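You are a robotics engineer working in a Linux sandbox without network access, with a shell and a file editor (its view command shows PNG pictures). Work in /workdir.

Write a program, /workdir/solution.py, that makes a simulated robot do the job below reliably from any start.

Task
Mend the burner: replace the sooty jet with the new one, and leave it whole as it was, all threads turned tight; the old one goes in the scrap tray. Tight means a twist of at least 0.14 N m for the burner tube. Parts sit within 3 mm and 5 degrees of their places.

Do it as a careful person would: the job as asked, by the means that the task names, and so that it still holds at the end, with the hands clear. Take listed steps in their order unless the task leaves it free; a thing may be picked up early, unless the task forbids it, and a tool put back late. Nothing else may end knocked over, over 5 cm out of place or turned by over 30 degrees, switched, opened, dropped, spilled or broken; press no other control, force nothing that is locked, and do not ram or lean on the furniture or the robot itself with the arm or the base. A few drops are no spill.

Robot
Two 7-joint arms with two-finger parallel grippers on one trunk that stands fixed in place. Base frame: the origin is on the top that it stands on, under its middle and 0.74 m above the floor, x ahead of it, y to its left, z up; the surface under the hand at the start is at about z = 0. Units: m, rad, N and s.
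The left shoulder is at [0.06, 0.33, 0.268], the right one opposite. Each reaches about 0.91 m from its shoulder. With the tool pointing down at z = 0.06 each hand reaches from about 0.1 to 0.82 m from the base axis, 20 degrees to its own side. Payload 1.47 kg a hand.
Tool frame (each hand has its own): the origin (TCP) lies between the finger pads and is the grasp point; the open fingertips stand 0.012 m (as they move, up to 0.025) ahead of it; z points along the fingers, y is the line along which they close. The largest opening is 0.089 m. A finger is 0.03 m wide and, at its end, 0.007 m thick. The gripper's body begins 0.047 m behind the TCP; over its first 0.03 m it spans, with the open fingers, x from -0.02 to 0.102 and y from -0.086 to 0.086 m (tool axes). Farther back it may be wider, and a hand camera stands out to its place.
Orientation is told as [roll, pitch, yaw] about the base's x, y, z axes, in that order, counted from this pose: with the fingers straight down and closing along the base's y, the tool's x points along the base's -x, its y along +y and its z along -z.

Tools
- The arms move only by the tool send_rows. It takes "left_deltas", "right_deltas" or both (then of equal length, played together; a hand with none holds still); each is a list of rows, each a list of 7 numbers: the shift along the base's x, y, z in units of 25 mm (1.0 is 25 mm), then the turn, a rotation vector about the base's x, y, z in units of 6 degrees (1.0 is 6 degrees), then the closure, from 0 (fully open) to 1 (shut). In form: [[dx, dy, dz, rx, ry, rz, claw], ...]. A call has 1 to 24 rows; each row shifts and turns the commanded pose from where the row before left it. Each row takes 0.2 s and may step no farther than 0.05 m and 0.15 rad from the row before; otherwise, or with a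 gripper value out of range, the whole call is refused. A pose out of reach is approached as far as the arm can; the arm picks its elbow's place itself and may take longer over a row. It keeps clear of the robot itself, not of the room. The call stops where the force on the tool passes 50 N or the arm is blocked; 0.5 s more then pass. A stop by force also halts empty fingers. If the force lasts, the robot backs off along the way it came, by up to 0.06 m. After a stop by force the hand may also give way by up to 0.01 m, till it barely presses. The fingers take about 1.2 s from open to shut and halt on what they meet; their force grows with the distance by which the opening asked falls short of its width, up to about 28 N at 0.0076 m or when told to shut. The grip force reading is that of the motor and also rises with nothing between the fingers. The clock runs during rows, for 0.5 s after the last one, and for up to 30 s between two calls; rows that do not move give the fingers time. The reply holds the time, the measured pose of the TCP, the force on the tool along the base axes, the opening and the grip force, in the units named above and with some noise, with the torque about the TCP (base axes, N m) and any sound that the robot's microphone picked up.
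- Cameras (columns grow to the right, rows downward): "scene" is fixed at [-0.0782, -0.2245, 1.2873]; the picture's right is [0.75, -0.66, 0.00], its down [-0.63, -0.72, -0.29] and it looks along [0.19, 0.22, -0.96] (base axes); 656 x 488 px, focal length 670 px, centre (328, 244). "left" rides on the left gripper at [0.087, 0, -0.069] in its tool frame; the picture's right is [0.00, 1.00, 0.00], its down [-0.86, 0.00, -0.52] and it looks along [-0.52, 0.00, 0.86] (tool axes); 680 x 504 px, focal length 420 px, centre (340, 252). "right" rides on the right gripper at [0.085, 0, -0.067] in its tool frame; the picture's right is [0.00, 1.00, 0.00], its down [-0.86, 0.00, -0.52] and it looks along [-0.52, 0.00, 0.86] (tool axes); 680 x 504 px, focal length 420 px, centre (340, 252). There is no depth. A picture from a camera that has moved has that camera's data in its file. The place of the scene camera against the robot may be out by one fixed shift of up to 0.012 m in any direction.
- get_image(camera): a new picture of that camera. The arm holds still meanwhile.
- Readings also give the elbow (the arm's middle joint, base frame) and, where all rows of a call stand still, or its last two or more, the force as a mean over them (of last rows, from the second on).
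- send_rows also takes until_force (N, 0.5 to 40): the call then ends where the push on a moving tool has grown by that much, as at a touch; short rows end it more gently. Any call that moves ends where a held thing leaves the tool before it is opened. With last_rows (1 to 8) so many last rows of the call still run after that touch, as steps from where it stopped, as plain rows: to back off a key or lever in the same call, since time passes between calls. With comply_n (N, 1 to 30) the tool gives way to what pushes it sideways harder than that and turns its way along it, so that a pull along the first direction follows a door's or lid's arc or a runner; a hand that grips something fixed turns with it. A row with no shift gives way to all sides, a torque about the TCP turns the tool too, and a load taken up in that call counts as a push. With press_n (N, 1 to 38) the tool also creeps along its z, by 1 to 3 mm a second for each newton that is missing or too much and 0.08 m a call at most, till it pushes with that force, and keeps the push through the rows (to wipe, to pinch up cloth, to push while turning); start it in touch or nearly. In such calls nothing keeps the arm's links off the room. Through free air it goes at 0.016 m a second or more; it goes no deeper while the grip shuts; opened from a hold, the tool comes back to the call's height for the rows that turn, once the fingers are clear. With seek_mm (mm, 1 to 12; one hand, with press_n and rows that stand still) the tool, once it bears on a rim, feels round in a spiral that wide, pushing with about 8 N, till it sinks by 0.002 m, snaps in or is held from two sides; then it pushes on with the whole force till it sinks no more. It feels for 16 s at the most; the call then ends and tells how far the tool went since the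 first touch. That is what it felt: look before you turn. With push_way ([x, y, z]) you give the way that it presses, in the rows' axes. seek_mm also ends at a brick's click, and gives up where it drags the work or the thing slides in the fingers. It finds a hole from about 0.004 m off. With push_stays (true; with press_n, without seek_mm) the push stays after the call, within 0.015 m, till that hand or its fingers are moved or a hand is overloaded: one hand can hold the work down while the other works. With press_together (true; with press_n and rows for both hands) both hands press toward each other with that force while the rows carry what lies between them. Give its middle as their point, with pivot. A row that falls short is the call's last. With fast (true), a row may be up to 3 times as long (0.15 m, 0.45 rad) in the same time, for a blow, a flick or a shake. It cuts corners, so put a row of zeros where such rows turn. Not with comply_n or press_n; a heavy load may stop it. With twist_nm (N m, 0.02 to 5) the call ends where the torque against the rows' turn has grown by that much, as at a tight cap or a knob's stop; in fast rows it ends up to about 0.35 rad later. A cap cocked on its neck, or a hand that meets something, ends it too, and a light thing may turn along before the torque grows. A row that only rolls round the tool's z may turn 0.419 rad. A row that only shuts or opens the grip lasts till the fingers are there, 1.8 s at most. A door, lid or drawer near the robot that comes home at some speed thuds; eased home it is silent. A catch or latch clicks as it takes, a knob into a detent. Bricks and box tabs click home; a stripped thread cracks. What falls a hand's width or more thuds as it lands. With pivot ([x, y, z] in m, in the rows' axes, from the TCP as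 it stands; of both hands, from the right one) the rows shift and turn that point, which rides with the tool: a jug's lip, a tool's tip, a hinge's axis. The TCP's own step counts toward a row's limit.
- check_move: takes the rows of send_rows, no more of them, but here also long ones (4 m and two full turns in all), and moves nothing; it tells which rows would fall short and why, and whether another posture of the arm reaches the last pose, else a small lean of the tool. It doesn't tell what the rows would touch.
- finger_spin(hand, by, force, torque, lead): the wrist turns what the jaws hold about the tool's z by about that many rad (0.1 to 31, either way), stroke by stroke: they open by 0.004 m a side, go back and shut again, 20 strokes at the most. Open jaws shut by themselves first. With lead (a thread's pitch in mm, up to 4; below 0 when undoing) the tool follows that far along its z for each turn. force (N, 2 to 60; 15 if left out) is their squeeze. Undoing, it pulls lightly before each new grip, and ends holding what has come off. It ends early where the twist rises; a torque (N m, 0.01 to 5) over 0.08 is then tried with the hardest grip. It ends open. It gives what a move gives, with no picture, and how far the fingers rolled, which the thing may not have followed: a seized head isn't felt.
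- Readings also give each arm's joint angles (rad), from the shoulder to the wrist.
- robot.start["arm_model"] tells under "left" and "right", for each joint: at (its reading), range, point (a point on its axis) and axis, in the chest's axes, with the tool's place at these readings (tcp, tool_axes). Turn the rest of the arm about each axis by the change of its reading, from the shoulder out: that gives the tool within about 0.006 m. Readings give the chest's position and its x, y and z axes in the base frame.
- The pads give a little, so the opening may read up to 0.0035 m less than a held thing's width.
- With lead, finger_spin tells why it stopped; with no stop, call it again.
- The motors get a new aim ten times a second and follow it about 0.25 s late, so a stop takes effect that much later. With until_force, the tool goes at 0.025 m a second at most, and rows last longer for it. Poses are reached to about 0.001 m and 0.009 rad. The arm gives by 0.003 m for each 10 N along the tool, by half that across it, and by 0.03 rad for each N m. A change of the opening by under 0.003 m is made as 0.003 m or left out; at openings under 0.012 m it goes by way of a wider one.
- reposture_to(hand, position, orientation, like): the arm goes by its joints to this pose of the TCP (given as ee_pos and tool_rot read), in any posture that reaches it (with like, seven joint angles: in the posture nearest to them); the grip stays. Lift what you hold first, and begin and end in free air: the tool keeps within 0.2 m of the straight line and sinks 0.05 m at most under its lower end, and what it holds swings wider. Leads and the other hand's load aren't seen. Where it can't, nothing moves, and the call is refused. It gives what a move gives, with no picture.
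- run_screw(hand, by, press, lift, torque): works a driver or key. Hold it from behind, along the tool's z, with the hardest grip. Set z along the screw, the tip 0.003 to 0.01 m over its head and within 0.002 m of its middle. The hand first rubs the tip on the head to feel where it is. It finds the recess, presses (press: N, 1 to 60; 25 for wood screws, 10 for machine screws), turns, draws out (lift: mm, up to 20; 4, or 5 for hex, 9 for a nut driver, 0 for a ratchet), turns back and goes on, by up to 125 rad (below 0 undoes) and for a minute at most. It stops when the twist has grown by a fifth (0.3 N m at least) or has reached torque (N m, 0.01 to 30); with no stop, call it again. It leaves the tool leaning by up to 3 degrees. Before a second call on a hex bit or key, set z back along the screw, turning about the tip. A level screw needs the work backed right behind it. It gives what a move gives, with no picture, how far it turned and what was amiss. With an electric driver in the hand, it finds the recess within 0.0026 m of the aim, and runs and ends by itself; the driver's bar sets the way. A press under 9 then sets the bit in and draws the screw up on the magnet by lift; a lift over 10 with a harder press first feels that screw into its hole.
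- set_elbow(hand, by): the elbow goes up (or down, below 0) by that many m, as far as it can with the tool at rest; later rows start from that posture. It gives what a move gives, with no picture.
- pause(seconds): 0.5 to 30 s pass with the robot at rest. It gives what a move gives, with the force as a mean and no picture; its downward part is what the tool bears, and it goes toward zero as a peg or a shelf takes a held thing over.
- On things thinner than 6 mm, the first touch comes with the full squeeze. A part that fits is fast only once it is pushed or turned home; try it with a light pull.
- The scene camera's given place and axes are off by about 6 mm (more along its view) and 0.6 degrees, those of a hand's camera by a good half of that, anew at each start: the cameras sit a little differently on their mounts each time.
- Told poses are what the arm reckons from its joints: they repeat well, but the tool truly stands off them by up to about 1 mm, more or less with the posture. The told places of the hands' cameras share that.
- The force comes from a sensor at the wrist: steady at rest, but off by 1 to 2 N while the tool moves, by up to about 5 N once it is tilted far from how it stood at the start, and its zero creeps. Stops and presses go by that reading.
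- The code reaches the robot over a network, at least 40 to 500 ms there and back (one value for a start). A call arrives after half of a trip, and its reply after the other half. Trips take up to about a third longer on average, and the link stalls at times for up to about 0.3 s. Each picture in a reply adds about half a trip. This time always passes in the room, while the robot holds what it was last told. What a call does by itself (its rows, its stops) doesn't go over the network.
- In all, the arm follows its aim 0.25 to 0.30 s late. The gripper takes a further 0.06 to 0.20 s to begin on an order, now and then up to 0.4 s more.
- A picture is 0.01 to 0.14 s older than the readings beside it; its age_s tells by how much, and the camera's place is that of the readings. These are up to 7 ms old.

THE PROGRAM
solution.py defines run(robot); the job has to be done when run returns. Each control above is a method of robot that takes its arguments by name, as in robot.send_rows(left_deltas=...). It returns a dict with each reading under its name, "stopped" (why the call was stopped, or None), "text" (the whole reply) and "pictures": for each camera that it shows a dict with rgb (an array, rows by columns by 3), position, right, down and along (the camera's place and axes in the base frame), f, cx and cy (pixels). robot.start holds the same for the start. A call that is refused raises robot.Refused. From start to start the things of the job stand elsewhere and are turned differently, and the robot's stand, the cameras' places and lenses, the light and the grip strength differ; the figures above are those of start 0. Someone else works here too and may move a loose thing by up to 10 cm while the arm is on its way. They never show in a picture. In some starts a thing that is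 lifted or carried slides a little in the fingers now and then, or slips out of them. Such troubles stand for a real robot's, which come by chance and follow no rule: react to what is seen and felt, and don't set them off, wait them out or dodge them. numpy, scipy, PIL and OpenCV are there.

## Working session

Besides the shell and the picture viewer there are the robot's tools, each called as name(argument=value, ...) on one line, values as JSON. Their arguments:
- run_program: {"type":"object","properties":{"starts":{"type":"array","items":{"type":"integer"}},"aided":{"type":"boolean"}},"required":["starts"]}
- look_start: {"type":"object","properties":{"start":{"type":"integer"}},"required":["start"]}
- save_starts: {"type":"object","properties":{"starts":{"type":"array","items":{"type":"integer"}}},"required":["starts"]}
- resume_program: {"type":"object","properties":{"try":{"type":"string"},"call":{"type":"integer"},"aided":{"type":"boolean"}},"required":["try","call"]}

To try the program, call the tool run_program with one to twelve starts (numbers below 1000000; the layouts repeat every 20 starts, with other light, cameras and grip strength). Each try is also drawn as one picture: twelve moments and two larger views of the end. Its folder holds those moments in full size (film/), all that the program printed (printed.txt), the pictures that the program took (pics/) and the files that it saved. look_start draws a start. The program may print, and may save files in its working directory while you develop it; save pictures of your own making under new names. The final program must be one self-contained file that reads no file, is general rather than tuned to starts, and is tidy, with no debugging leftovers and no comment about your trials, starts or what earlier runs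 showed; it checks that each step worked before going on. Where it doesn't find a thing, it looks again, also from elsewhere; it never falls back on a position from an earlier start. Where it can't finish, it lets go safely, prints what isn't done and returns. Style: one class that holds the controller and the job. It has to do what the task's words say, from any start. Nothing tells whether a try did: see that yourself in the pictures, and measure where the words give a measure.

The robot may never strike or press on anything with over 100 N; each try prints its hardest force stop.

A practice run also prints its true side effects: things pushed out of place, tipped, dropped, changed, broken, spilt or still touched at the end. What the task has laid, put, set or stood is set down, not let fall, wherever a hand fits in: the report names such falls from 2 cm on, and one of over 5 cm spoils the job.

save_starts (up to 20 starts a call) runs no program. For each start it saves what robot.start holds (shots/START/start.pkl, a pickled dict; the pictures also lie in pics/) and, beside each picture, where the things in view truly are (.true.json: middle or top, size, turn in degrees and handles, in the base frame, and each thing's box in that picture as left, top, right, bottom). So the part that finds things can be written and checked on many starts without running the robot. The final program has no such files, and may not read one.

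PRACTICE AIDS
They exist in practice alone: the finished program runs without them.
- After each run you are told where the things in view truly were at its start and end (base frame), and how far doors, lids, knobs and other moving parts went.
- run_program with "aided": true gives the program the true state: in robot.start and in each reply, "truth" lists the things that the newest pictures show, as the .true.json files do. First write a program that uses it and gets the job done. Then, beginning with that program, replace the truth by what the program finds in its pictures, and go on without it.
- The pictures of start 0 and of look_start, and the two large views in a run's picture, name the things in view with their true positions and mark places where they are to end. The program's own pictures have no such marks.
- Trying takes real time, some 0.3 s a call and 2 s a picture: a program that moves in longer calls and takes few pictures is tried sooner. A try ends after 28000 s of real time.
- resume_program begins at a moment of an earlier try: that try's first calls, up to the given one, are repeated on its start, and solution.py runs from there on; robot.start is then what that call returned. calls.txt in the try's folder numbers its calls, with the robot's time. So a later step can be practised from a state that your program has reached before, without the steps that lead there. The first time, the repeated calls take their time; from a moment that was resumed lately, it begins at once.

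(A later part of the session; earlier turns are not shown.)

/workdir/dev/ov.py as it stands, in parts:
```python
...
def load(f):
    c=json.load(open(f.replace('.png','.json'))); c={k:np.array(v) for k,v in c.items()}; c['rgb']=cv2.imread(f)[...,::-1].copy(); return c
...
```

run_program(starts=[101,102,106,109,110,113,118,104], aided=true)

```text
start 101: the program ran to its end; ended at 60 s after 39 calls; force stops 0; side effects: none; picture: runs/030_start101/film.png
truly, at the start (base frame, m): wind shield middle [0.335, 0.045, 0.109], turned -90.0 degrees; new jet middle [0.343, -0.051, 0.006], turned -127.0 degrees; burner tube middle [0.335, 0.045, 0.104], turned -90.0 degrees; scrap tray top [0.265, 0.205, 0.004], turned -90.0 degrees; small gas can middle [0.315, -0.235, 0.07], turned -90.0 degrees; scrap tray middle [0.265, 0.205, 0.009], turned -90.0 degrees; bench burner middle [0.335, 0.045, 0.038], turned -90.0 degrees; burner leaflet middle [0.574, 0.03, 0.133], turned -101.0 degrees
truly, at the end (base frame, m): wind shield middle [0.205, 0.065, 0.051], turned -90.0 degrees; new jet middle [0.343, -0.051, 0.006], turned -127.0 degrees; burner tube middle [0.335, 0.045, 0.104], turned -90.0 degrees; scrap tray top [0.265, 0.205, 0.004], turned -90.0 degrees; bench burner middle [0.335, 0.045, 0.038], turned -90.0 degrees; scrap tray middle [0.265, 0.205, 0.009], turned -90.0 degrees; burner leaflet middle [0.574, 0.03, 0.133], turned -101.0 degrees; small gas can middle [0.315, -0.235, 0.07], turned -90.0 degrees
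[rows] t=49.7 r p=[204.7  64.6  77. ] r=[   0.     0.1 -179.9] F=[-0.1, -0.3, 0.2] T=[0.05, -0.02, -0.01] op=54.7 gf=27.1 stopped in row 9 (right hand): the force on the tool changed by as much as was asked; the commanded pose now lies on the row's line, as far along as the tool got

start 102: the program ran to its end; ended at 60 s after 38 calls; force stops 0; side effects: none; picture: runs/030_start102/film.png
truly, at the start (base frame, m): wind shield middle [0.235, 0.095, 0.109], turned -90.0 degrees; new jet middle [0.245, 0.173, 0.006], turned 110.0 degrees; burner tube middle [0.235, 0.095, 0.104], turned -90.0 degrees; scrap tray top [0.165, 0.255, 0.004], turned -90.0 degrees; burner leaflet middle [0.487, 0.201, 0.133], turned -95.0 degrees; bench burner middle [0.235, 0.095, 0.038], turned -90.0 degrees; small gas can middle [0.215, -0.185, 0.07], turned -90.0 degrees; scrap tray middle [0.165, 0.255, 0.009], turned -90.0 degrees
truly, at the end (base frame, m): wind shield middle [0.265, -0.056, 0.051], turned -90.0 degrees; new jet middle [0.245, 0.173, 0.006], turned 110.0 degrees; burner tube middle [0.235, 0.095, 0.104], turned -90.0 degrees; scrap tray top [0.165, 0.255, 0.004], turned -90.0 degrees; bench burner middle [0.235, 0.095, 0.038], turned -90.0 degrees; scrap tray middle [0.165, 0.255, 0.009], turned -90.0 degrees; burner leaflet middle [0.487, 0.201, 0.133], turned -95.0 degrees; small gas can middle [0.215, -0.185, 0.07], turned -90.0 degrees
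[rows] t=48.6 r p=[265.7 -55.2  77.1] r=[  0.1   0.2 180. ] F=[-0.3, 0.6, 0.1] T=[-0.04, -0.06, -0.01] op=54.7 gf=26.9 stopped in row 10 (right hand): the force on the tool changed by as much as was asked; the commanded pose now lies on the row's line, as far along as the tool got

start 106: the program ran to its end; ended at 66 s after 38 calls; force stops 0; side effects: none; picture: runs/030_start106/film.png
truly, at the start (base frame, m): wind shield middle [0.335, 0.145, 0.109], turned -90.0 degrees; new jet middle [0.066, 0.158, 0.006], turned 38.0 degrees; burner tube middle [0.335, 0.145, 0.104], turned -90.0 degrees; scrap tray top [0.265, 0.305, 0.004], turned -90.0 degrees; burner leaflet middle [0.509, 0.117, 0.133], turned -89.0 degrees; bench burner middle [0.335, 0.145, 0.038], turned -90.0 degrees; small gas can middle [0.315, -0.135, 0.07], turned -90.0 degrees; scrap tray middle [0.265, 0.305, 0.009], turned -90.0 degrees
truly, at the end (base frame, m): wind shield middle [0.365, -0.005, 0.051], turned -90.0 degrees; new jet middle [0.066, 0.158, 0.006], turned 38.0 degrees; burner tube middle [0.335, 0.145, 0.104], turned -90.0 degrees; scrap tray top [0.265, 0.305, 0.004], turned -90.0 degrees; bench burner middle [0.335, 0.145, 0.038], turned -90.0 degrees; burner leaflet middle [0.509, 0.117, 0.133], turned -89.0 degrees; scrap tray middle [0.265, 0.305, 0.009], turned -90.0 degrees; small gas can middle [0.315, -0.135, 0.07], turned -90.0 degrees
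[rows] t=53.8 r p=[364.6  -4.7  82.1] r=[  -0.1   -0.2 -179.9] F=[-0.1, -0.5, 0.8] T=[0.07, 0.0, -0.01] op=54.8 gf=27.2 stopped in row 8 (right hand): the force on the tool changed by as much as was asked; the commanded pose now lies on the row's line, as far along as the tool got

start 109: the program ran to its end; ended at 58 s after 38 calls; force stops 0; side effects: none; picture: runs/030_start109/film.png
truly, at the start (base frame, m): wind shield middle [0.235, 0.145, 0.109], turned -90.0 degrees; new jet middle [0.208, 0.053, 0.006], turned -87.0 degrees; burner tube middle [0.235, 0.145, 0.104], turned -90.0 degrees; scrap tray top [0.105, 0.101, 0.004], turned 51.0 degrees; burner leaflet middle [0.477, 0.26, 0.133], turned -84.0 degrees; bench burner middle [0.235, 0.145, 0.038], turned -90.0 degrees; small gas can middle [0.215, -0.135, 0.07], turned -90.0 degrees
truly, at the end (base frame, m): wind shield middle [0.265, 0.285, 0.051], turned -90.0 degrees; new jet middle [0.208, 0.053, 0.006], turned -87.0 degrees; burner tube middle [0.235, 0.145, 0.104], turned -90.0 degrees; scrap tray top [0.105, 0.101, 0.004], turned 51.0 degrees; bench burner middle [0.235, 0.145, 0.038], turned -90.0 degrees; scrap tray middle [0.105, 0.101, 0.009], turned 51.0 degrees; burner leaflet middle [0.477, 0.26, 0.133], turned -84.0 degrees; small gas can middle [0.215, -0.135, 0.07], turned -90.0 degrees
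[rows] t=47.2 r p=[264.1 285.1  76.7] r=[   0.    0. -180.] F=[0.1, 0.2, 0.2] T=[0.0, 0.0, 0.0] op=54.8 gf=27.2 stopped in row 11 (right hand): the force on the tool changed by as much as was asked; the commanded pose now lies on the row's line, as far along as the tool got

start 110: the program ran to its end; ended at 65 s after 39 calls; force stops 0; side effects: none; picture: runs/030_start110/film.png
truly, at the start (base frame, m): wind shield middle [0.335, 0.095, 0.109], turned -90.0 degrees; new jet middle [0.387, -0.097, 0.006], turned -118.0 degrees; burner tube middle [0.335, 0.095, 0.104], turned -90.0 degrees; scrap tray top [0.208, 0.05, 0.004], turned -112.0 degrees; small gas can middle [0.315, -0.185, 0.07], turned -90.0 degrees; bench burner middle [0.335, 0.095, 0.038], turned -90.0 degrees; burner leaflet middle [0.567, 0.07, 0.133], turned -75.0 degrees; thumbtack middle [0.245, -0.265, 0.016], turned -90.0 degrees; thumbtack middle [0.245, -0.305, 0.016], turned -90.0 degrees; thumbtack middle [0.245, -0.345, 0.016], turned -90.0 degrees; scrap tray middle [0.208, 0.05, 0.009], turned -112.0 degrees
truly, at the end (base frame, m): wind shield middle [0.365, 0.237, 0.051], turned -90.0 degrees; new jet middle [0.387, -0.097, 0.006], turned -118.0 degrees; burner tube middle [0.335, 0.095, 0.104], turned -90.0 degrees; scrap tray top [0.208, 0.05, 0.004], turned -112.0 degrees; bench burner middle [0.335, 0.095, 0.038], turned -90.0 degrees; scrap tray middle [0.208, 0.05, 0.009], turned -112.0 degrees; burner leaflet middle [0.567, 0.07, 0.133], turned -75.0 degrees; thumbtack middle [0.245, -0.265, 0.016], turned -90.0 degrees
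[rows] t=53.0 r p=[363.7 236.4  77.1] r=[  0.    0.  179.8] F=[0.2, 0.3, 0.1] T=[-0.01, -0.02, 0.0] op=54.8 gf=27.8 stopped in row 10 (right hand): the force on the tool changed by as much as was asked; the commanded pose now lies on the row's line, as far along as the tool got

start 113: the program ran to its end; ended at 58 s after 38 calls; force stops 0; side effects: none; picture: runs/030_start113/film.png
truly, at the start (base frame, m): wind shield middle [0.235, 0.145, 0.109], turned -90.0 degrees; new jet middle [0.274, -0.005, 0.006], turned 81.0 degrees; burner tube middle [0.235, 0.145, 0.104], turned -90.0 degrees; burner leaflet middle [0.433, 0.249, 0.133], turned -100.0 degrees; small gas can middle [0.215, -0.135, 0.07], turned -90.0 degrees; bench burner middle [0.235, 0.145, 0.038], turned -90.0 degrees
truly, at the end (base frame, m): wind shield middle [0.265, 0.285, 0.051], turned -90.0 degrees; new jet middle [0.274, -0.005, 0.006], turned 81.0 degrees; burner tube middle [0.235, 0.145, 0.104], turned -90.0 degrees; bench burner middle [0.235, 0.145, 0.038], turned -90.0 degrees; scrap tray middle [0.091, 0.091, 0.009], turned 80.0 degrees; burner leaflet middle [0.433, 0.249, 0.133], turned -100.0 degrees; small gas can middle [0.215, -0.135, 0.07], turned -90.0 degrees
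[rows] t=46.7 r p=[264.3 284.4  76.2] r=[  0.1   0.1 180. ] F=[0.1, 0.3, 0.6] T=[-0.03, 0.01, 0.0] op=54.7 gf=27.2 stopped in row 11 (right hand): the force on the tool changed by as much as was asked; the commanded pose now lies on the row's line, as far along as the tool got

start 118: the program ran to its end; ended at 71 s after 39 calls; force stops 0; side effects: none; picture: runs/030_start118/film.png
truly, at the start (base frame, m): wind shield middle [0.285, 0.045, 0.109], turned -90.0 degrees; new jet middle [0.369, 0.012, 0.006], turned -11.0 degrees; burner tube middle [0.285, 0.045, 0.104], turned -90.0 degrees; scrap tray top [0.215, 0.205, 0.004], turned -90.0 degrees; burner leaflet middle [0.504, 0.003, 0.133], turned -91.0 degrees; small gas can middle [0.265, -0.235, 0.07], turned -90.0 degrees; bench burner middle [0.285, 0.045, 0.038], turned -90.0 degrees; scrap tray middle [0.215, 0.205, 0.009], turned -90.0 degrees; refill leaflet middle [0.564, -0.445, 0.133], turned -90.0 degrees
truly, at the end (base frame, m): wind shield middle [0.155, 0.064, 0.051], turned -90.0 degrees; new jet middle [0.369, 0.012, 0.006], turned -11.0 degrees; burner tube middle [0.285, 0.045, 0.104], turned -90.0 degrees; scrap tray top [0.215, 0.205, 0.004], turned -90.0 degrees; bench burner middle [0.285, 0.045, 0.038], turned -90.0 degrees; burner leaflet middle [0.504, 0.003, 0.133], turned -91.0 degrees; scrap tray middle [0.215, 0.205, 0.009], turned -90.0 degrees; small gas can middle [0.265, -0.235, 0.07], turned -90.0 degrees
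[rows] t=57.7 r p=[154.4  64.4  77.2] r=[  0.    0.1 179.9] F=[-0.1, 0.0, 0.5] T=[0.01, -0.02, 0.01] op=54.8 gf=27.2 stopped in row 11 (right hand): the force on the tool changed by as much as was asked; the commanded pose now lies on the row's line, as far along as the tool got

start 104: the program ran to its end; ended at 66 s after 39 calls; force stops 0; side effects: none; picture: runs/030_start104/film.png
truly, at the start (base frame, m): wind shield middle [0.285, 0.045, 0.109], turned -90.0 degrees; new jet middle [0.079, -0.051, 0.006], turned -153.0 degrees; burner tube middle [0.285, 0.045, 0.104], turned -90.0 degrees; scrap tray top [0.215, 0.205, 0.004], turned -90.0 degrees; burner leaflet middle [0.53, 0.017, 0.133], turned -85.0 degrees; bench burner middle [0.285, 0.045, 0.038], turned -90.0 degrees; small gas can middle [0.265, -0.235, 0.07], turned -90.0 degrees; scrap tray middle [0.215, 0.205, 0.009], turned -90.0 degrees
truly, at the end (base frame, m): wind shield middle [0.315, -0.105, 0.051], turned -90.0 degrees; new jet middle [0.079, -0.051, 0.006], turned -153.0 degrees; burner tube middle [0.285, 0.045, 0.104], turned -90.0 degrees; scrap tray top [0.215, 0.205, 0.004], turned -90.0 degrees; bench burner middle [0.285, 0.045, 0.038], turned -90.0 degrees; scrap tray middle [0.215, 0.205, 0.009], turned -90.0 degrees; burner leaflet middle [0.53, 0.017, 0.133], turned -85.0 degrees; small gas can middle [0.265, -0.235, 0.07], turned -90.0 degrees
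[rows] t=53.6 r p=[ 314.8 -105.1   76.7] r=[   0.1    0.  -180. ] F=[-0.2, -0.1, 0.5] T=[0.02, 0.01, 0.01] op=54.9 gf=25.4 stopped in row 10 (right hand): the force on the tool changed by as much as was asked; the commanded pose now lies on the row's line, as far along as the tool got
```

```bash
cd /workdir; cat > dev/ds.py <<'EOF'
import pickle,glob,cv2,numpy as np
def ds(run='030'):
    out={}
    for f in sorted(glob.glob(f'/workdir/runs/{run}_start*/**/data.pkl',recursive=True)):
        D=pickle.load(open(f,'rb'))
        for d in D:
            c=d['cam']; c['rgb']=cv2.imdecode(c['rgb'],1)
            for k in ('position','right','down','along'): c[k]=np.array(c[k],float)
            d['T']={t['name']:t for t in d['truth'] if 'centre' in t}
        out[int(f.split('_start')[1].split('/')[0])]=D
    return out
def sheet(ims,cols,sc,out='/workdir/dev/a.png'):
    ims=[cv2.resize(i[...,::-1] if i.ndim==3 else cv2.cvtColor(i,cv2.COLOR_GRAY2BGR),None,fx=sc,fy=sc,interpolation=cv2.INTER_AREA if sc<1 else cv2.INTER_CUBIC) for i in ims]
    while len(ims)%cols: ims.append(ims[0]*0)
    cv2.imwrite(out,np.vstack([np.hstack(ims[k:k+cols]) for k in range(0,len(ims),cols)]))
EOF
python - <<'EOF'
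import sys; sys.path.insert(0,'dev')
from ds import *
D=ds(); print(D.keys(),[d['tag'] for d in D[101]])
sheet([d['cam']['rgb'] for d in D[118][:9]]+[D[s][i]['cam']['rgb'] for s,i in [(101,0),(102,1),(106,3),(109,2),(110,4),(113,1),(104,4)]],4,0.62)
EOF
```

```text
dict_keys([101, 102, 104, 106, 109, 110, 113, 118]) ['survey', 'survey', 'survey', 'survey', 'survey', 'cal', 'cal', 'cal', 'cal', 'held', 'held', 'parked', 'tube', 'tube']
```

View /workdir/dev/a.png

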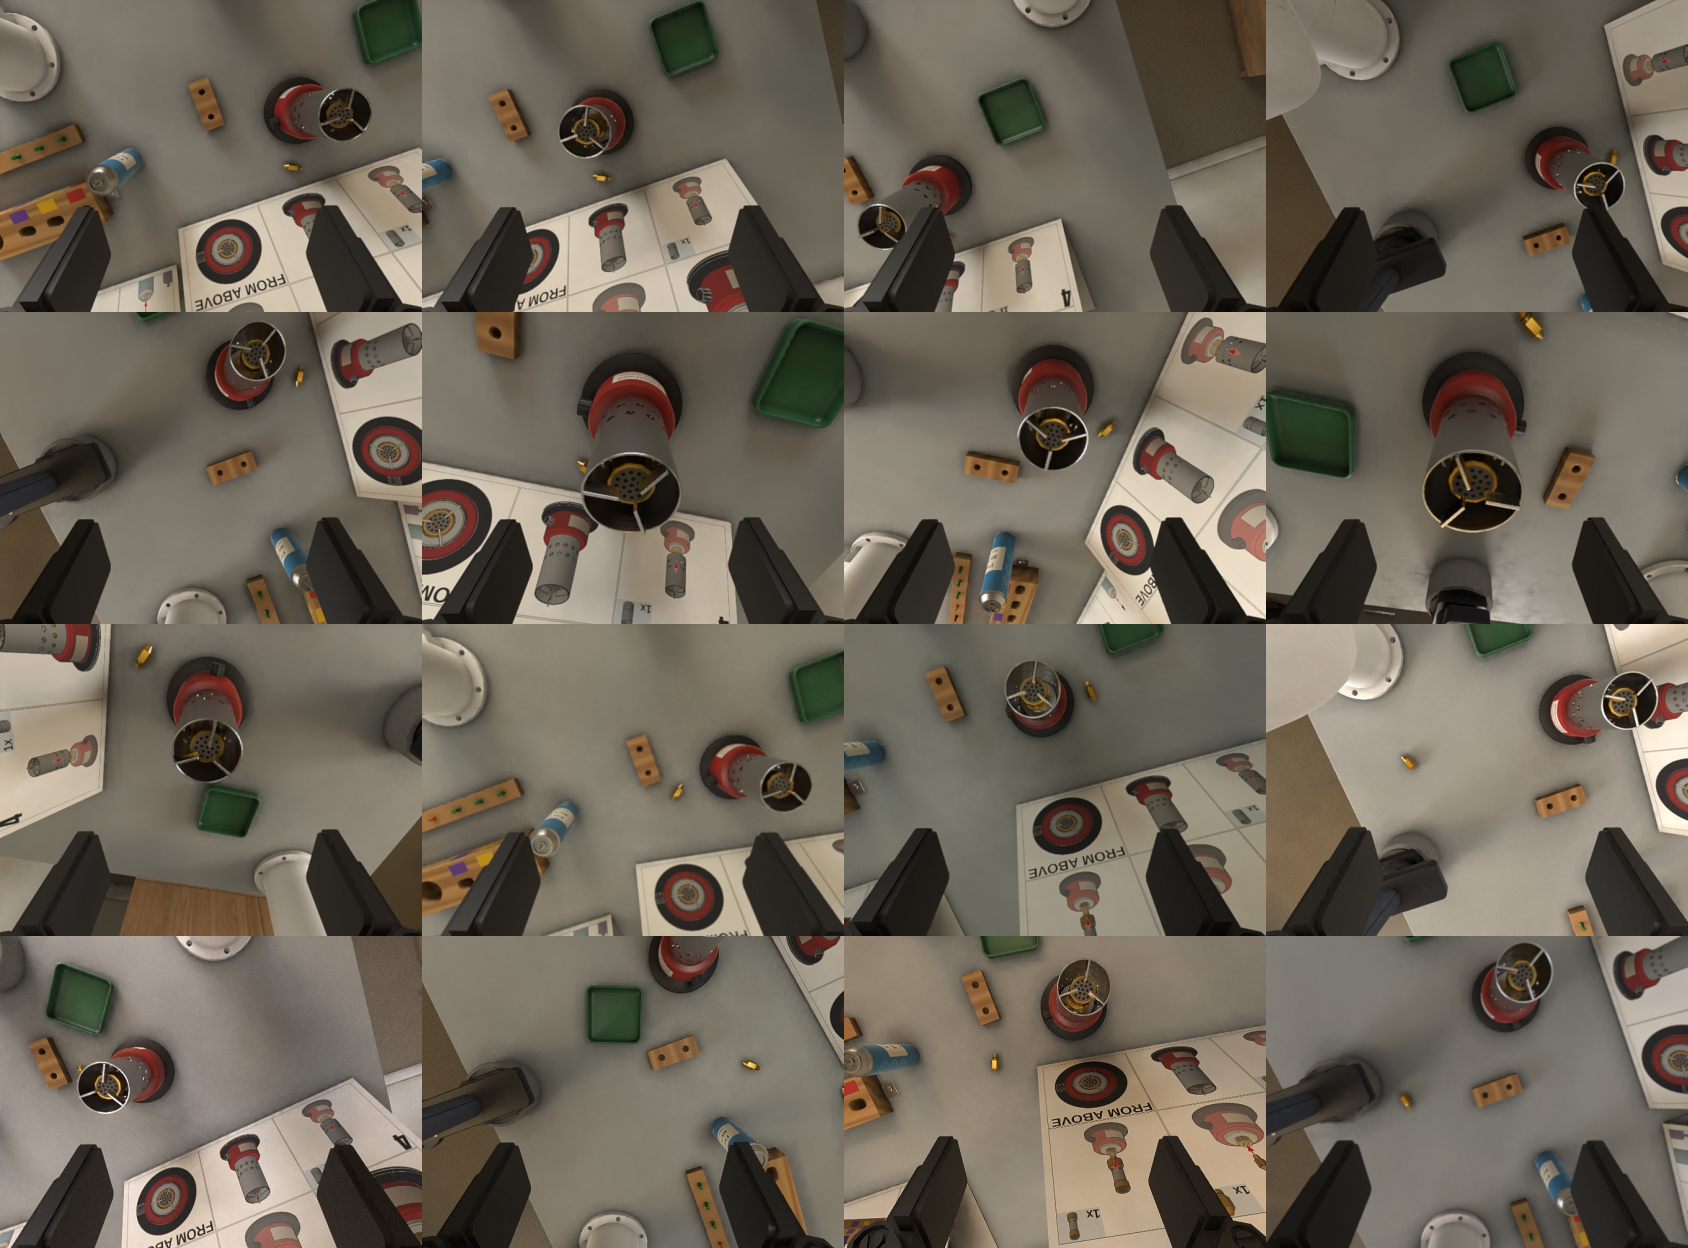

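```bash
cd /workdir; python - <<'EOF'
import sys; sys.path.insert(0,'dev')
from ds import *
D=ds()
def edge(rgb):
    f=np.log(cv2.GaussianBlur(rgb.astype(np.float32),(0,0),1.2)+12)
    gx=cv2.Sobel(f,cv2.CV_32F,1,0,scale=1/8); gy=cv2.Sobel(f,cv2.CV_32F,0,1,scale=1/8)
    return np.sqrt((gx**2+gy**2).mean(2))
ims=[]
for s,i in [(118,11),(102,11),(109,11),(104,12),(106,10),(102,0)]:
    rgb=D[s][i]['cam']['rgb']; e=edge(rgb); print(s,np.percentile(e,[25,50]))
    ims+=[rgb,np.clip(e/0.03*255,0,255).astype(np.uint8)]
sheet(ims,4,0.62)
EOF
```

```text
118 [0.00196115 0.00394825]
102 [0.00228495 0.00453226]
109 [0.00436278 0.007139  ]
104 [0.00223725 0.0045619 ]
106 [0.00274683 0.00534613]
102 [0.00225146 0.0048474 ]
```

View /workdir/dev/a.png

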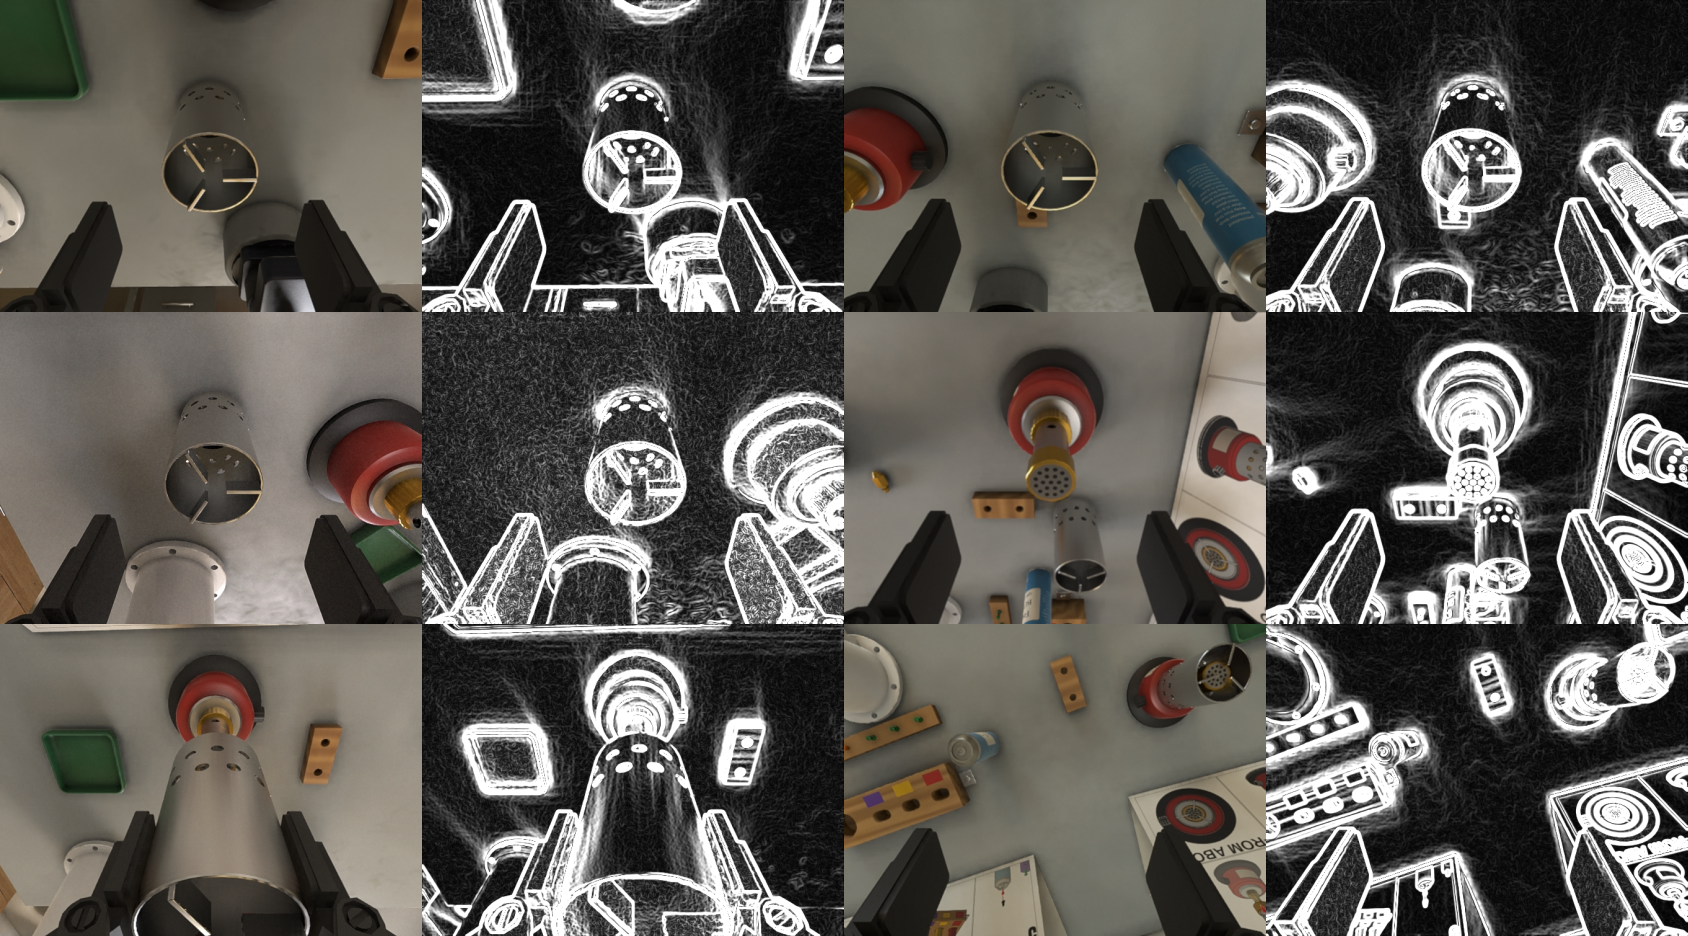

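```bash
cd /workdir; mkdir -p src; cat > src/a_geom.py <<'EOF'
"""Mend the bench burner: take off wind shield and tube, swap the jet, and put it together again.

Lengths are in metres and angles in degrees. The pose of a part is [x, y, z, heading, pitch]: its
middle, and the direction from its foot to its top (pitch 90 stands, 0 lies, -90 is upside down).
The pose of a hand is [x, y, z, yaw, tilt]: with a positive tilt it leans toward its yaw and
carries its camera on top.
"""
import itertools

import cv2
import numpy as np
from scipy import ndimage
from scipy.optimize import least_squares
from scipy.spatial.transform import Rotation

UP = np.array([0.0, 0.0, 1.0])
POINTING_DOWN = np.diag([-1.0, 1.0, -1.0])
FULL_OPENING = 0.0888


# ---------------------------------------------------------------------------------------------
# Geometry

def wrap(angle, period=360.0):
    return (angle + period / 2) % period - period / 2


def toward(angle):
    return np.array([np.cos(np.radians(angle)), np.sin(np.radians(angle)), 0.0])


def bearing(vector):
    return np.degrees(np.arctan2(vector[1], vector[0]))


def apart(a, b):
    """Distance between two places as seen from above."""
    return np.hypot(a[0] - b[0], a[1] - b[1])


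def hand_axes(pose):
    return Rotation.from_euler("yz", [pose[4], pose[3]], degrees=True).as_matrix() @ POINTING_DOWN


def part_axes(pose):
    side = toward(pose[3] + 90)
    axis = toward(pose[3]) * np.cos(np.radians(pose[4])) + UP * np.sin(np.radians(pose[4]))
    return np.column_stack([side, np.cross(axis, side), axis])


def turned(*profile, sides=36):
    """Corners of a convex body with the given (radius, height) profile in millimetres."""
    angles = np.linspace(0, 2 * np.pi, sides, endpoint=False)
    return np.vstack([np.column_stack([r * np.cos(angles), r * np.sin(angles), np.full(sides, z)])
                      for r, z in profile]) / 1000


def rounded_square(half, corner, *heights):
    centres = itertools.product((corner - half, half - corner), (corner - half, half - corner), heights)
    return np.vstack([turned((corner, 0), sides=16) + np.array(centre) / 1000 for centre in centres])


JET = [turned((2.6, -15), (3.6, -13.5), (3.6, -5)), turned((6.9, -5), (6.9, 6.5), sides=6),
       turned((5.5, 6.5), (2, 15))]

# Every part as convex pieces about its middle.
SHAPES = {
    "burner": [turned((52, -38), (52, -33), (50, -30)), turned((37.8, -30), (37.8, 14), (32, 20)),
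               turned((24.5, 20), (24.5, 26)), turned((10, 26), (10, 38))],
    "shield": [turned((27.5, -51), (27.5, 51)), turned((27, 51)), turned((27, -51))],
    "tube": [turned((16, -40), (16, -26)), turned((11, -26), (11, 26)), turned((14.5, 26), (14.5, 40))],
    "old jet": JET,
    "new jet": JET,
    "tray": [rounded_square(42.5, 7, -9, 9)],
}


def placed(name, pose):
    axes = part_axes(pose)
    return [piece @ axes.T + pose[:3] for piece in SHAPES[name]]

EOF
cat > src/b_vis.py <<'EOF'

# ---------------------------------------------------------------------------------------------
# Pictures

def make_view(picture, fingers):
    """A camera picture with its edges worked out. fingers: convex pieces that block the view."""
    view = {"told place": np.array(picture["position"], float),
            "told axes": np.array([picture["right"], picture["down"], picture["along"]], float),
            "f": picture["f"], "centre": np.array([picture["cx"], picture["cy"]], float)}
    correct_view(view, np.zeros(6))
    view["rgb"] = cv2.GaussianBlur(np.asarray(picture["rgb"], np.float32), (0, 0), 1.0)
    light = np.log(view["rgb"] + 12)
    view["slope"] = [cv2.Sobel(light, cv2.CV_32F, dx, 1 - dx, scale=1 / 8) for dx in (1, 0)]
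    view["open"] = np.ones(light.shape[:2], np.uint8)
    for piece in fingers:
        cv2.fillConvexPoly(view["open"], cv2.convexHull(project(view, piece).astype(np.int32)), 0)
    return view


def correct_view(view, mount):
    """Apply the camera's mounting error: a shift (mm) and a turn (mrad) in its own axes."""
    view["place"] = view["told place"] + mount[:3] @ view["told axes"] / 1000
    view["axes"] = Rotation.from_rotvec(mount[3:] / 1000).as_matrix().T @ view["told axes"]


def project(view, points):
    local = (points - view["place"]) @ view["axes"].T
    return view["centre"] + view["f"] * local[..., :2] / np.maximum(local[..., 2:], 0.01)


def lookup(image, pixels):
    """Values of an image at a 2-d array of pixels; zero outside it."""
    return cv2.remap(image, pixels.astype(np.float32), None, cv2.INTER_LINEAR)


def outline(view, pieces, spacing=4.0):
    """Points along the visible outlines of the pieces, and their normals in the picture."""
    points, normals, nearer = [], [], []
    for piece in sorted(pieces, key=lambda p: np.linalg.norm(p.mean(0) - view["place"])):
        pixels = project(view, piece)
        hull = cv2.convexHull(pixels.astype(np.float32), returnPoints=False)[:, 0]
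        sides = pixels[np.roll(hull, -1)] - pixels[hull]
        lengths = np.linalg.norm(sides, axis=1) + 1e-9
        outward = sides[:, ::-1] * [1, -1] / lengths[:, None]
        ends = np.cumsum(lengths)
        stations = np.linspace(0, ends[-1], int(np.clip(ends[-1] / spacing, 12, 150)), endpoint=False)
        side = np.searchsorted(ends, stations, side="right")
        share = ((ends[side] - stations) / lengths[side])[:, None]
        found = piece[hull[side]] * share + piece[np.roll(hull, -1)[side]] * (1 - share)
        at = project(view, found)
        seen = lookup(view["open"], at[None])[0] > 0
        for other_normals, other_offsets in nearer:
            seen &= (at @ other_normals.T - other_offsets).max(1) > 1.5
        nearer.append((outward, (outward * pixels[hull]).sum(1)))
        points.append(found[seen])
        normals.append(outward[side][seen])
    return np.vstack(points), np.vstack(normals)


def edge_strength(view, pixels, normals):
    """How strongly the picture changes across, rather than along, the outline (points x trials)."""
    gx, gy = (lookup(slope, pixels) for slope in view["slope"])
    nx, ny = normals[:, None, :1], normals[:, None, 1:]
    across, along = gx * nx + gy * ny, gy * nx - gx * ny
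    return np.sqrt((across ** 2).mean(2)) - 0.8 * np.sqrt((along ** 2).mean(2))


def nearest_edges(view, points, normals, reach):
    """For each outline point the offset (px) to the likeliest edge along its normal, and a weight."""
    steps = np.arange(-reach - 1, reach + 1.5, 1.0)
    pixels = project(view, points)[:, None] + steps[:, None] * normals[:, None]
    strength = edge_strength(view, pixels, normals)
    before, here, after = strength[:, :-2], strength[:, 1:-1], strength[:, 2:]
    merit = np.where((here >= before) & (here > after), np.clip((here - 0.008) / 0.03, 0, 1), 0)
    rows = np.arange(len(points))
    best = (merit * (here + 1e-3) ** 0.25 * np.exp(-(steps[1:-1] / reach) ** 2)).real.argmax(1)
    bend = (before - 2 * here + after)[rows, best]
    fine = np.clip(0.5 * (before - after)[rows, best] / np.minimum(bend, -1e-6), -0.5, 0.5)
    return steps[1:-1][best] + fine, merit[rows, best]


def fit(views, model, start, scales, reaches=(6, 4, 3, 2)):
    """Adjust the values that model(values) turns into pieces until their outlines lie on edges.

    scales: how far each value may plausibly be off. Returns the values and the share of the
    outline that found an edge.
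    """
    values, scales = np.array(start, float), np.array(scales, float)
    free = np.flatnonzero(scales)
    quality = 0.0
    for reach in reaches:
        pieces = model(values)
        targets, matched = [], []
        for view in views:
            points, normals = outline(view, pieces)
            if len(points) < 8:
                continue
            offsets, weights = nearest_edges(view, points, normals, reach)
            targets.append((view, points, normals, (project(view, points) * normals).sum(1) + offsets, weights))
            matched.append(weights * np.exp(-(offsets / 1.5) ** 2))
        if not targets:
            return values, 0.0
        quality = np.concatenate(matched).mean()
        before = np.vstack(pieces)
        before = np.column_stack([before, np.ones(len(before))])
        solver = np.linalg.pinv(before)

        def misfit(steps):
            trial = np.array(start, float)
            trial[free] += steps * scales[free]
            motion = solver @ np.vstack(model(trial))
            gaps = [weights * ((project(view, points @ motion[:3] + motion[3]) * normals).sum(1) - goal)
                    for view, points, normals, goal, weights in targets]
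            return np.concatenate(gaps + [steps])

        steps = least_squares(misfit, (values - start)[free] / scales[free], loss="cauchy",
                              f_scale=reach / 3, max_nfev=6).x
        values[free] = np.asarray(start)[free] + steps * scales[free]
    return values, quality


def best_shift(views, pieces, span, step):
    """The level shift within the span at which the outline meets most edges, and their share."""
    line = np.arange(-span, span + step / 2, step)
    shifts = np.array([[x, y, 0] for x in line for y in line])
    total, count = np.zeros(len(shifts)), 1e-9
    for view in views:
        points, normals = outline(view, pieces, spacing=8.0)
        if len(points):
            strength = edge_strength(view, project(view, points[:, None] + shifts), normals)
            total += np.clip(strength / 0.03, 0, 1).sum(0)
            count += len(points)
    return shifts[total.argmax()], total.max() / count

EOF
cat > dev/vt.py <<'EOF'
import sys; sys.path.insert(0,'/workdir/dev')
from ds import *
for f in ('a_geom','b_vis'): exec(open(f'/workdir/src/{f}.py').read())
np.set_printoptions(suppress=True,precision=2,linewidth=200)
def box(x0,x1,y0,y1,z0,z1): return np.array(list(itertools.product((x0,x1),(y0,y1),(z0,z1))))
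def fingers(d):
    w=d['opening']/2; ext=0.012+0.055*(np.sqrt(1-((w-0.0089)/0.055)**2)-0.7644)
    out=[]
    for s in (1,-1):
        out+=[box(-.017,.017,s*(w-.002),s*(w+.01),ext-.02,ext+.002),box(-.017,.017,s*(w-.002),s*(w+.018),ext-.05,ext-.013),box(-.02,.02,s*(w-.002),s*(w+.04),-.06,ext-.036)]
    return [b@d['rot'].T+d['pos'] for b in out]
def V(d): return make_view(d['cam'],fingers(d))
def draw(view,pieces,half=None,sc=3):
    P,N=outline(view,pieces); px=project(view,P); c=px.mean(0) if len(px) else np.array([340,252]); half=half or 110
    u0,v0=c-half; M=np.array([[sc,0,-u0*sc],[0,sc,-v0*sc]],float)
    im=cv2.warpAffine(np.clip(view['rgb']*150/np.median(view['rgb']),0,255).astype(np.uint8),M,(int(2*half*sc),)*2,flags=cv2.INTER_CUBIC)
    for q in px@M[:,:2].T+M[:,2]: cv2.circle(im,tuple(int(round(a)) for a in q),1,(0,255,0),-1)
    return im
def stack(B,names):
    Z={'burner':0.038,'shield':0.109,'tube':0.104}
    P=[]
    for n in names: P+=placed(n,np.array([B[0],B[1],Z[n],0,90]))[:2 if n=='burner' and len(names)>1 and names[1]=='shield' else 3]
    return P
def calibrate(views,B,names=('burner','shield')):
    def model(v):
        for w in views: correct_view(w,v[2:])
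        return stack(v,names)
    # first guess of the mount from per-view shifts
    sh=np.array([best_shift([w],stack(B,names),0.014,0.001)[0] for w in views])
    A=np.vstack([np.c_[np.eye(2),-w['told axes'].T[:2,:]] for w in views]); 
    s=np.linalg.lstsq(np.vstack([A,np.c_[np.zeros((3,2)),np.eye(3)*0.3]]),np.r_[sh[:,:2].ravel(),0,0,0],rcond=None)[0]
    v,q=fit(views,model,np.r_[B[:2]+s[:2],s[2:]*1000,0,0,0],[.005,.005,4,4,4,6,6,6],reaches=(8,6,4,3,2,2))
    model(v); return v,q
EOF
cat > /tmp/t.py <<'EOF'
exec(open('/workdir/dev/vt.py').read())
import time
D=ds(); ims=[]
for s,dd in D.items():
    t=time.time(); views=[V(d) for d in dd if d['tag']=='cal']; B=np.array(dd[5]['T']['bench burner']['centre'])
    v,q=calibrate(views,B); print(s,(v[:2]-B[:2])*1000,v[2:],round(q,2),round(time.time()-t,1))
    if s in(101,109): ims+=[draw(w,stack(v,('burner','shield')),140,2) for w in views[:3]]
sheet(ims,3,1)
EOF
python /tmp/t.py
```

```text
101 [-0.62 -0.38] [-3.06  1.17  1.06  4.27 -5.15 -0.58] 0.58 0.4
102 [ 0.3  -0.18] [ 3.26  1.26 -0.3  -2.23  0.42  1.9 ] 0.58 0.3
104 [0.43 0.09] [ 2.11  3.55 -1.14 -4.34  7.55  0.68] 0.5 0.3
106 [-0.12  1.13] [ -5.47   1.05  -2.66 -18.55  13.14 -32.44] 0.51 0.3
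109 [0.01 0.55] [ -1.97  -0.72  -2.46 -13.62   0.    -0.45] 0.53 0.3
110 [ 0.24 -0.49] [ 3.44 -0.56 -6.21 -7.73  3.01  0.73] 0.6 0.3
113 [-0.77 -0.73] [-1.5  -0.48 -4.27  2.37  2.18  0.53] 0.58 0.3
118 [-0.06  0.21] [ 0.97  0.02 -1.7  -5.64  5.3   3.08] 0.58 0.3<string>:76: RuntimeWarning: invalid value encountered in power
```

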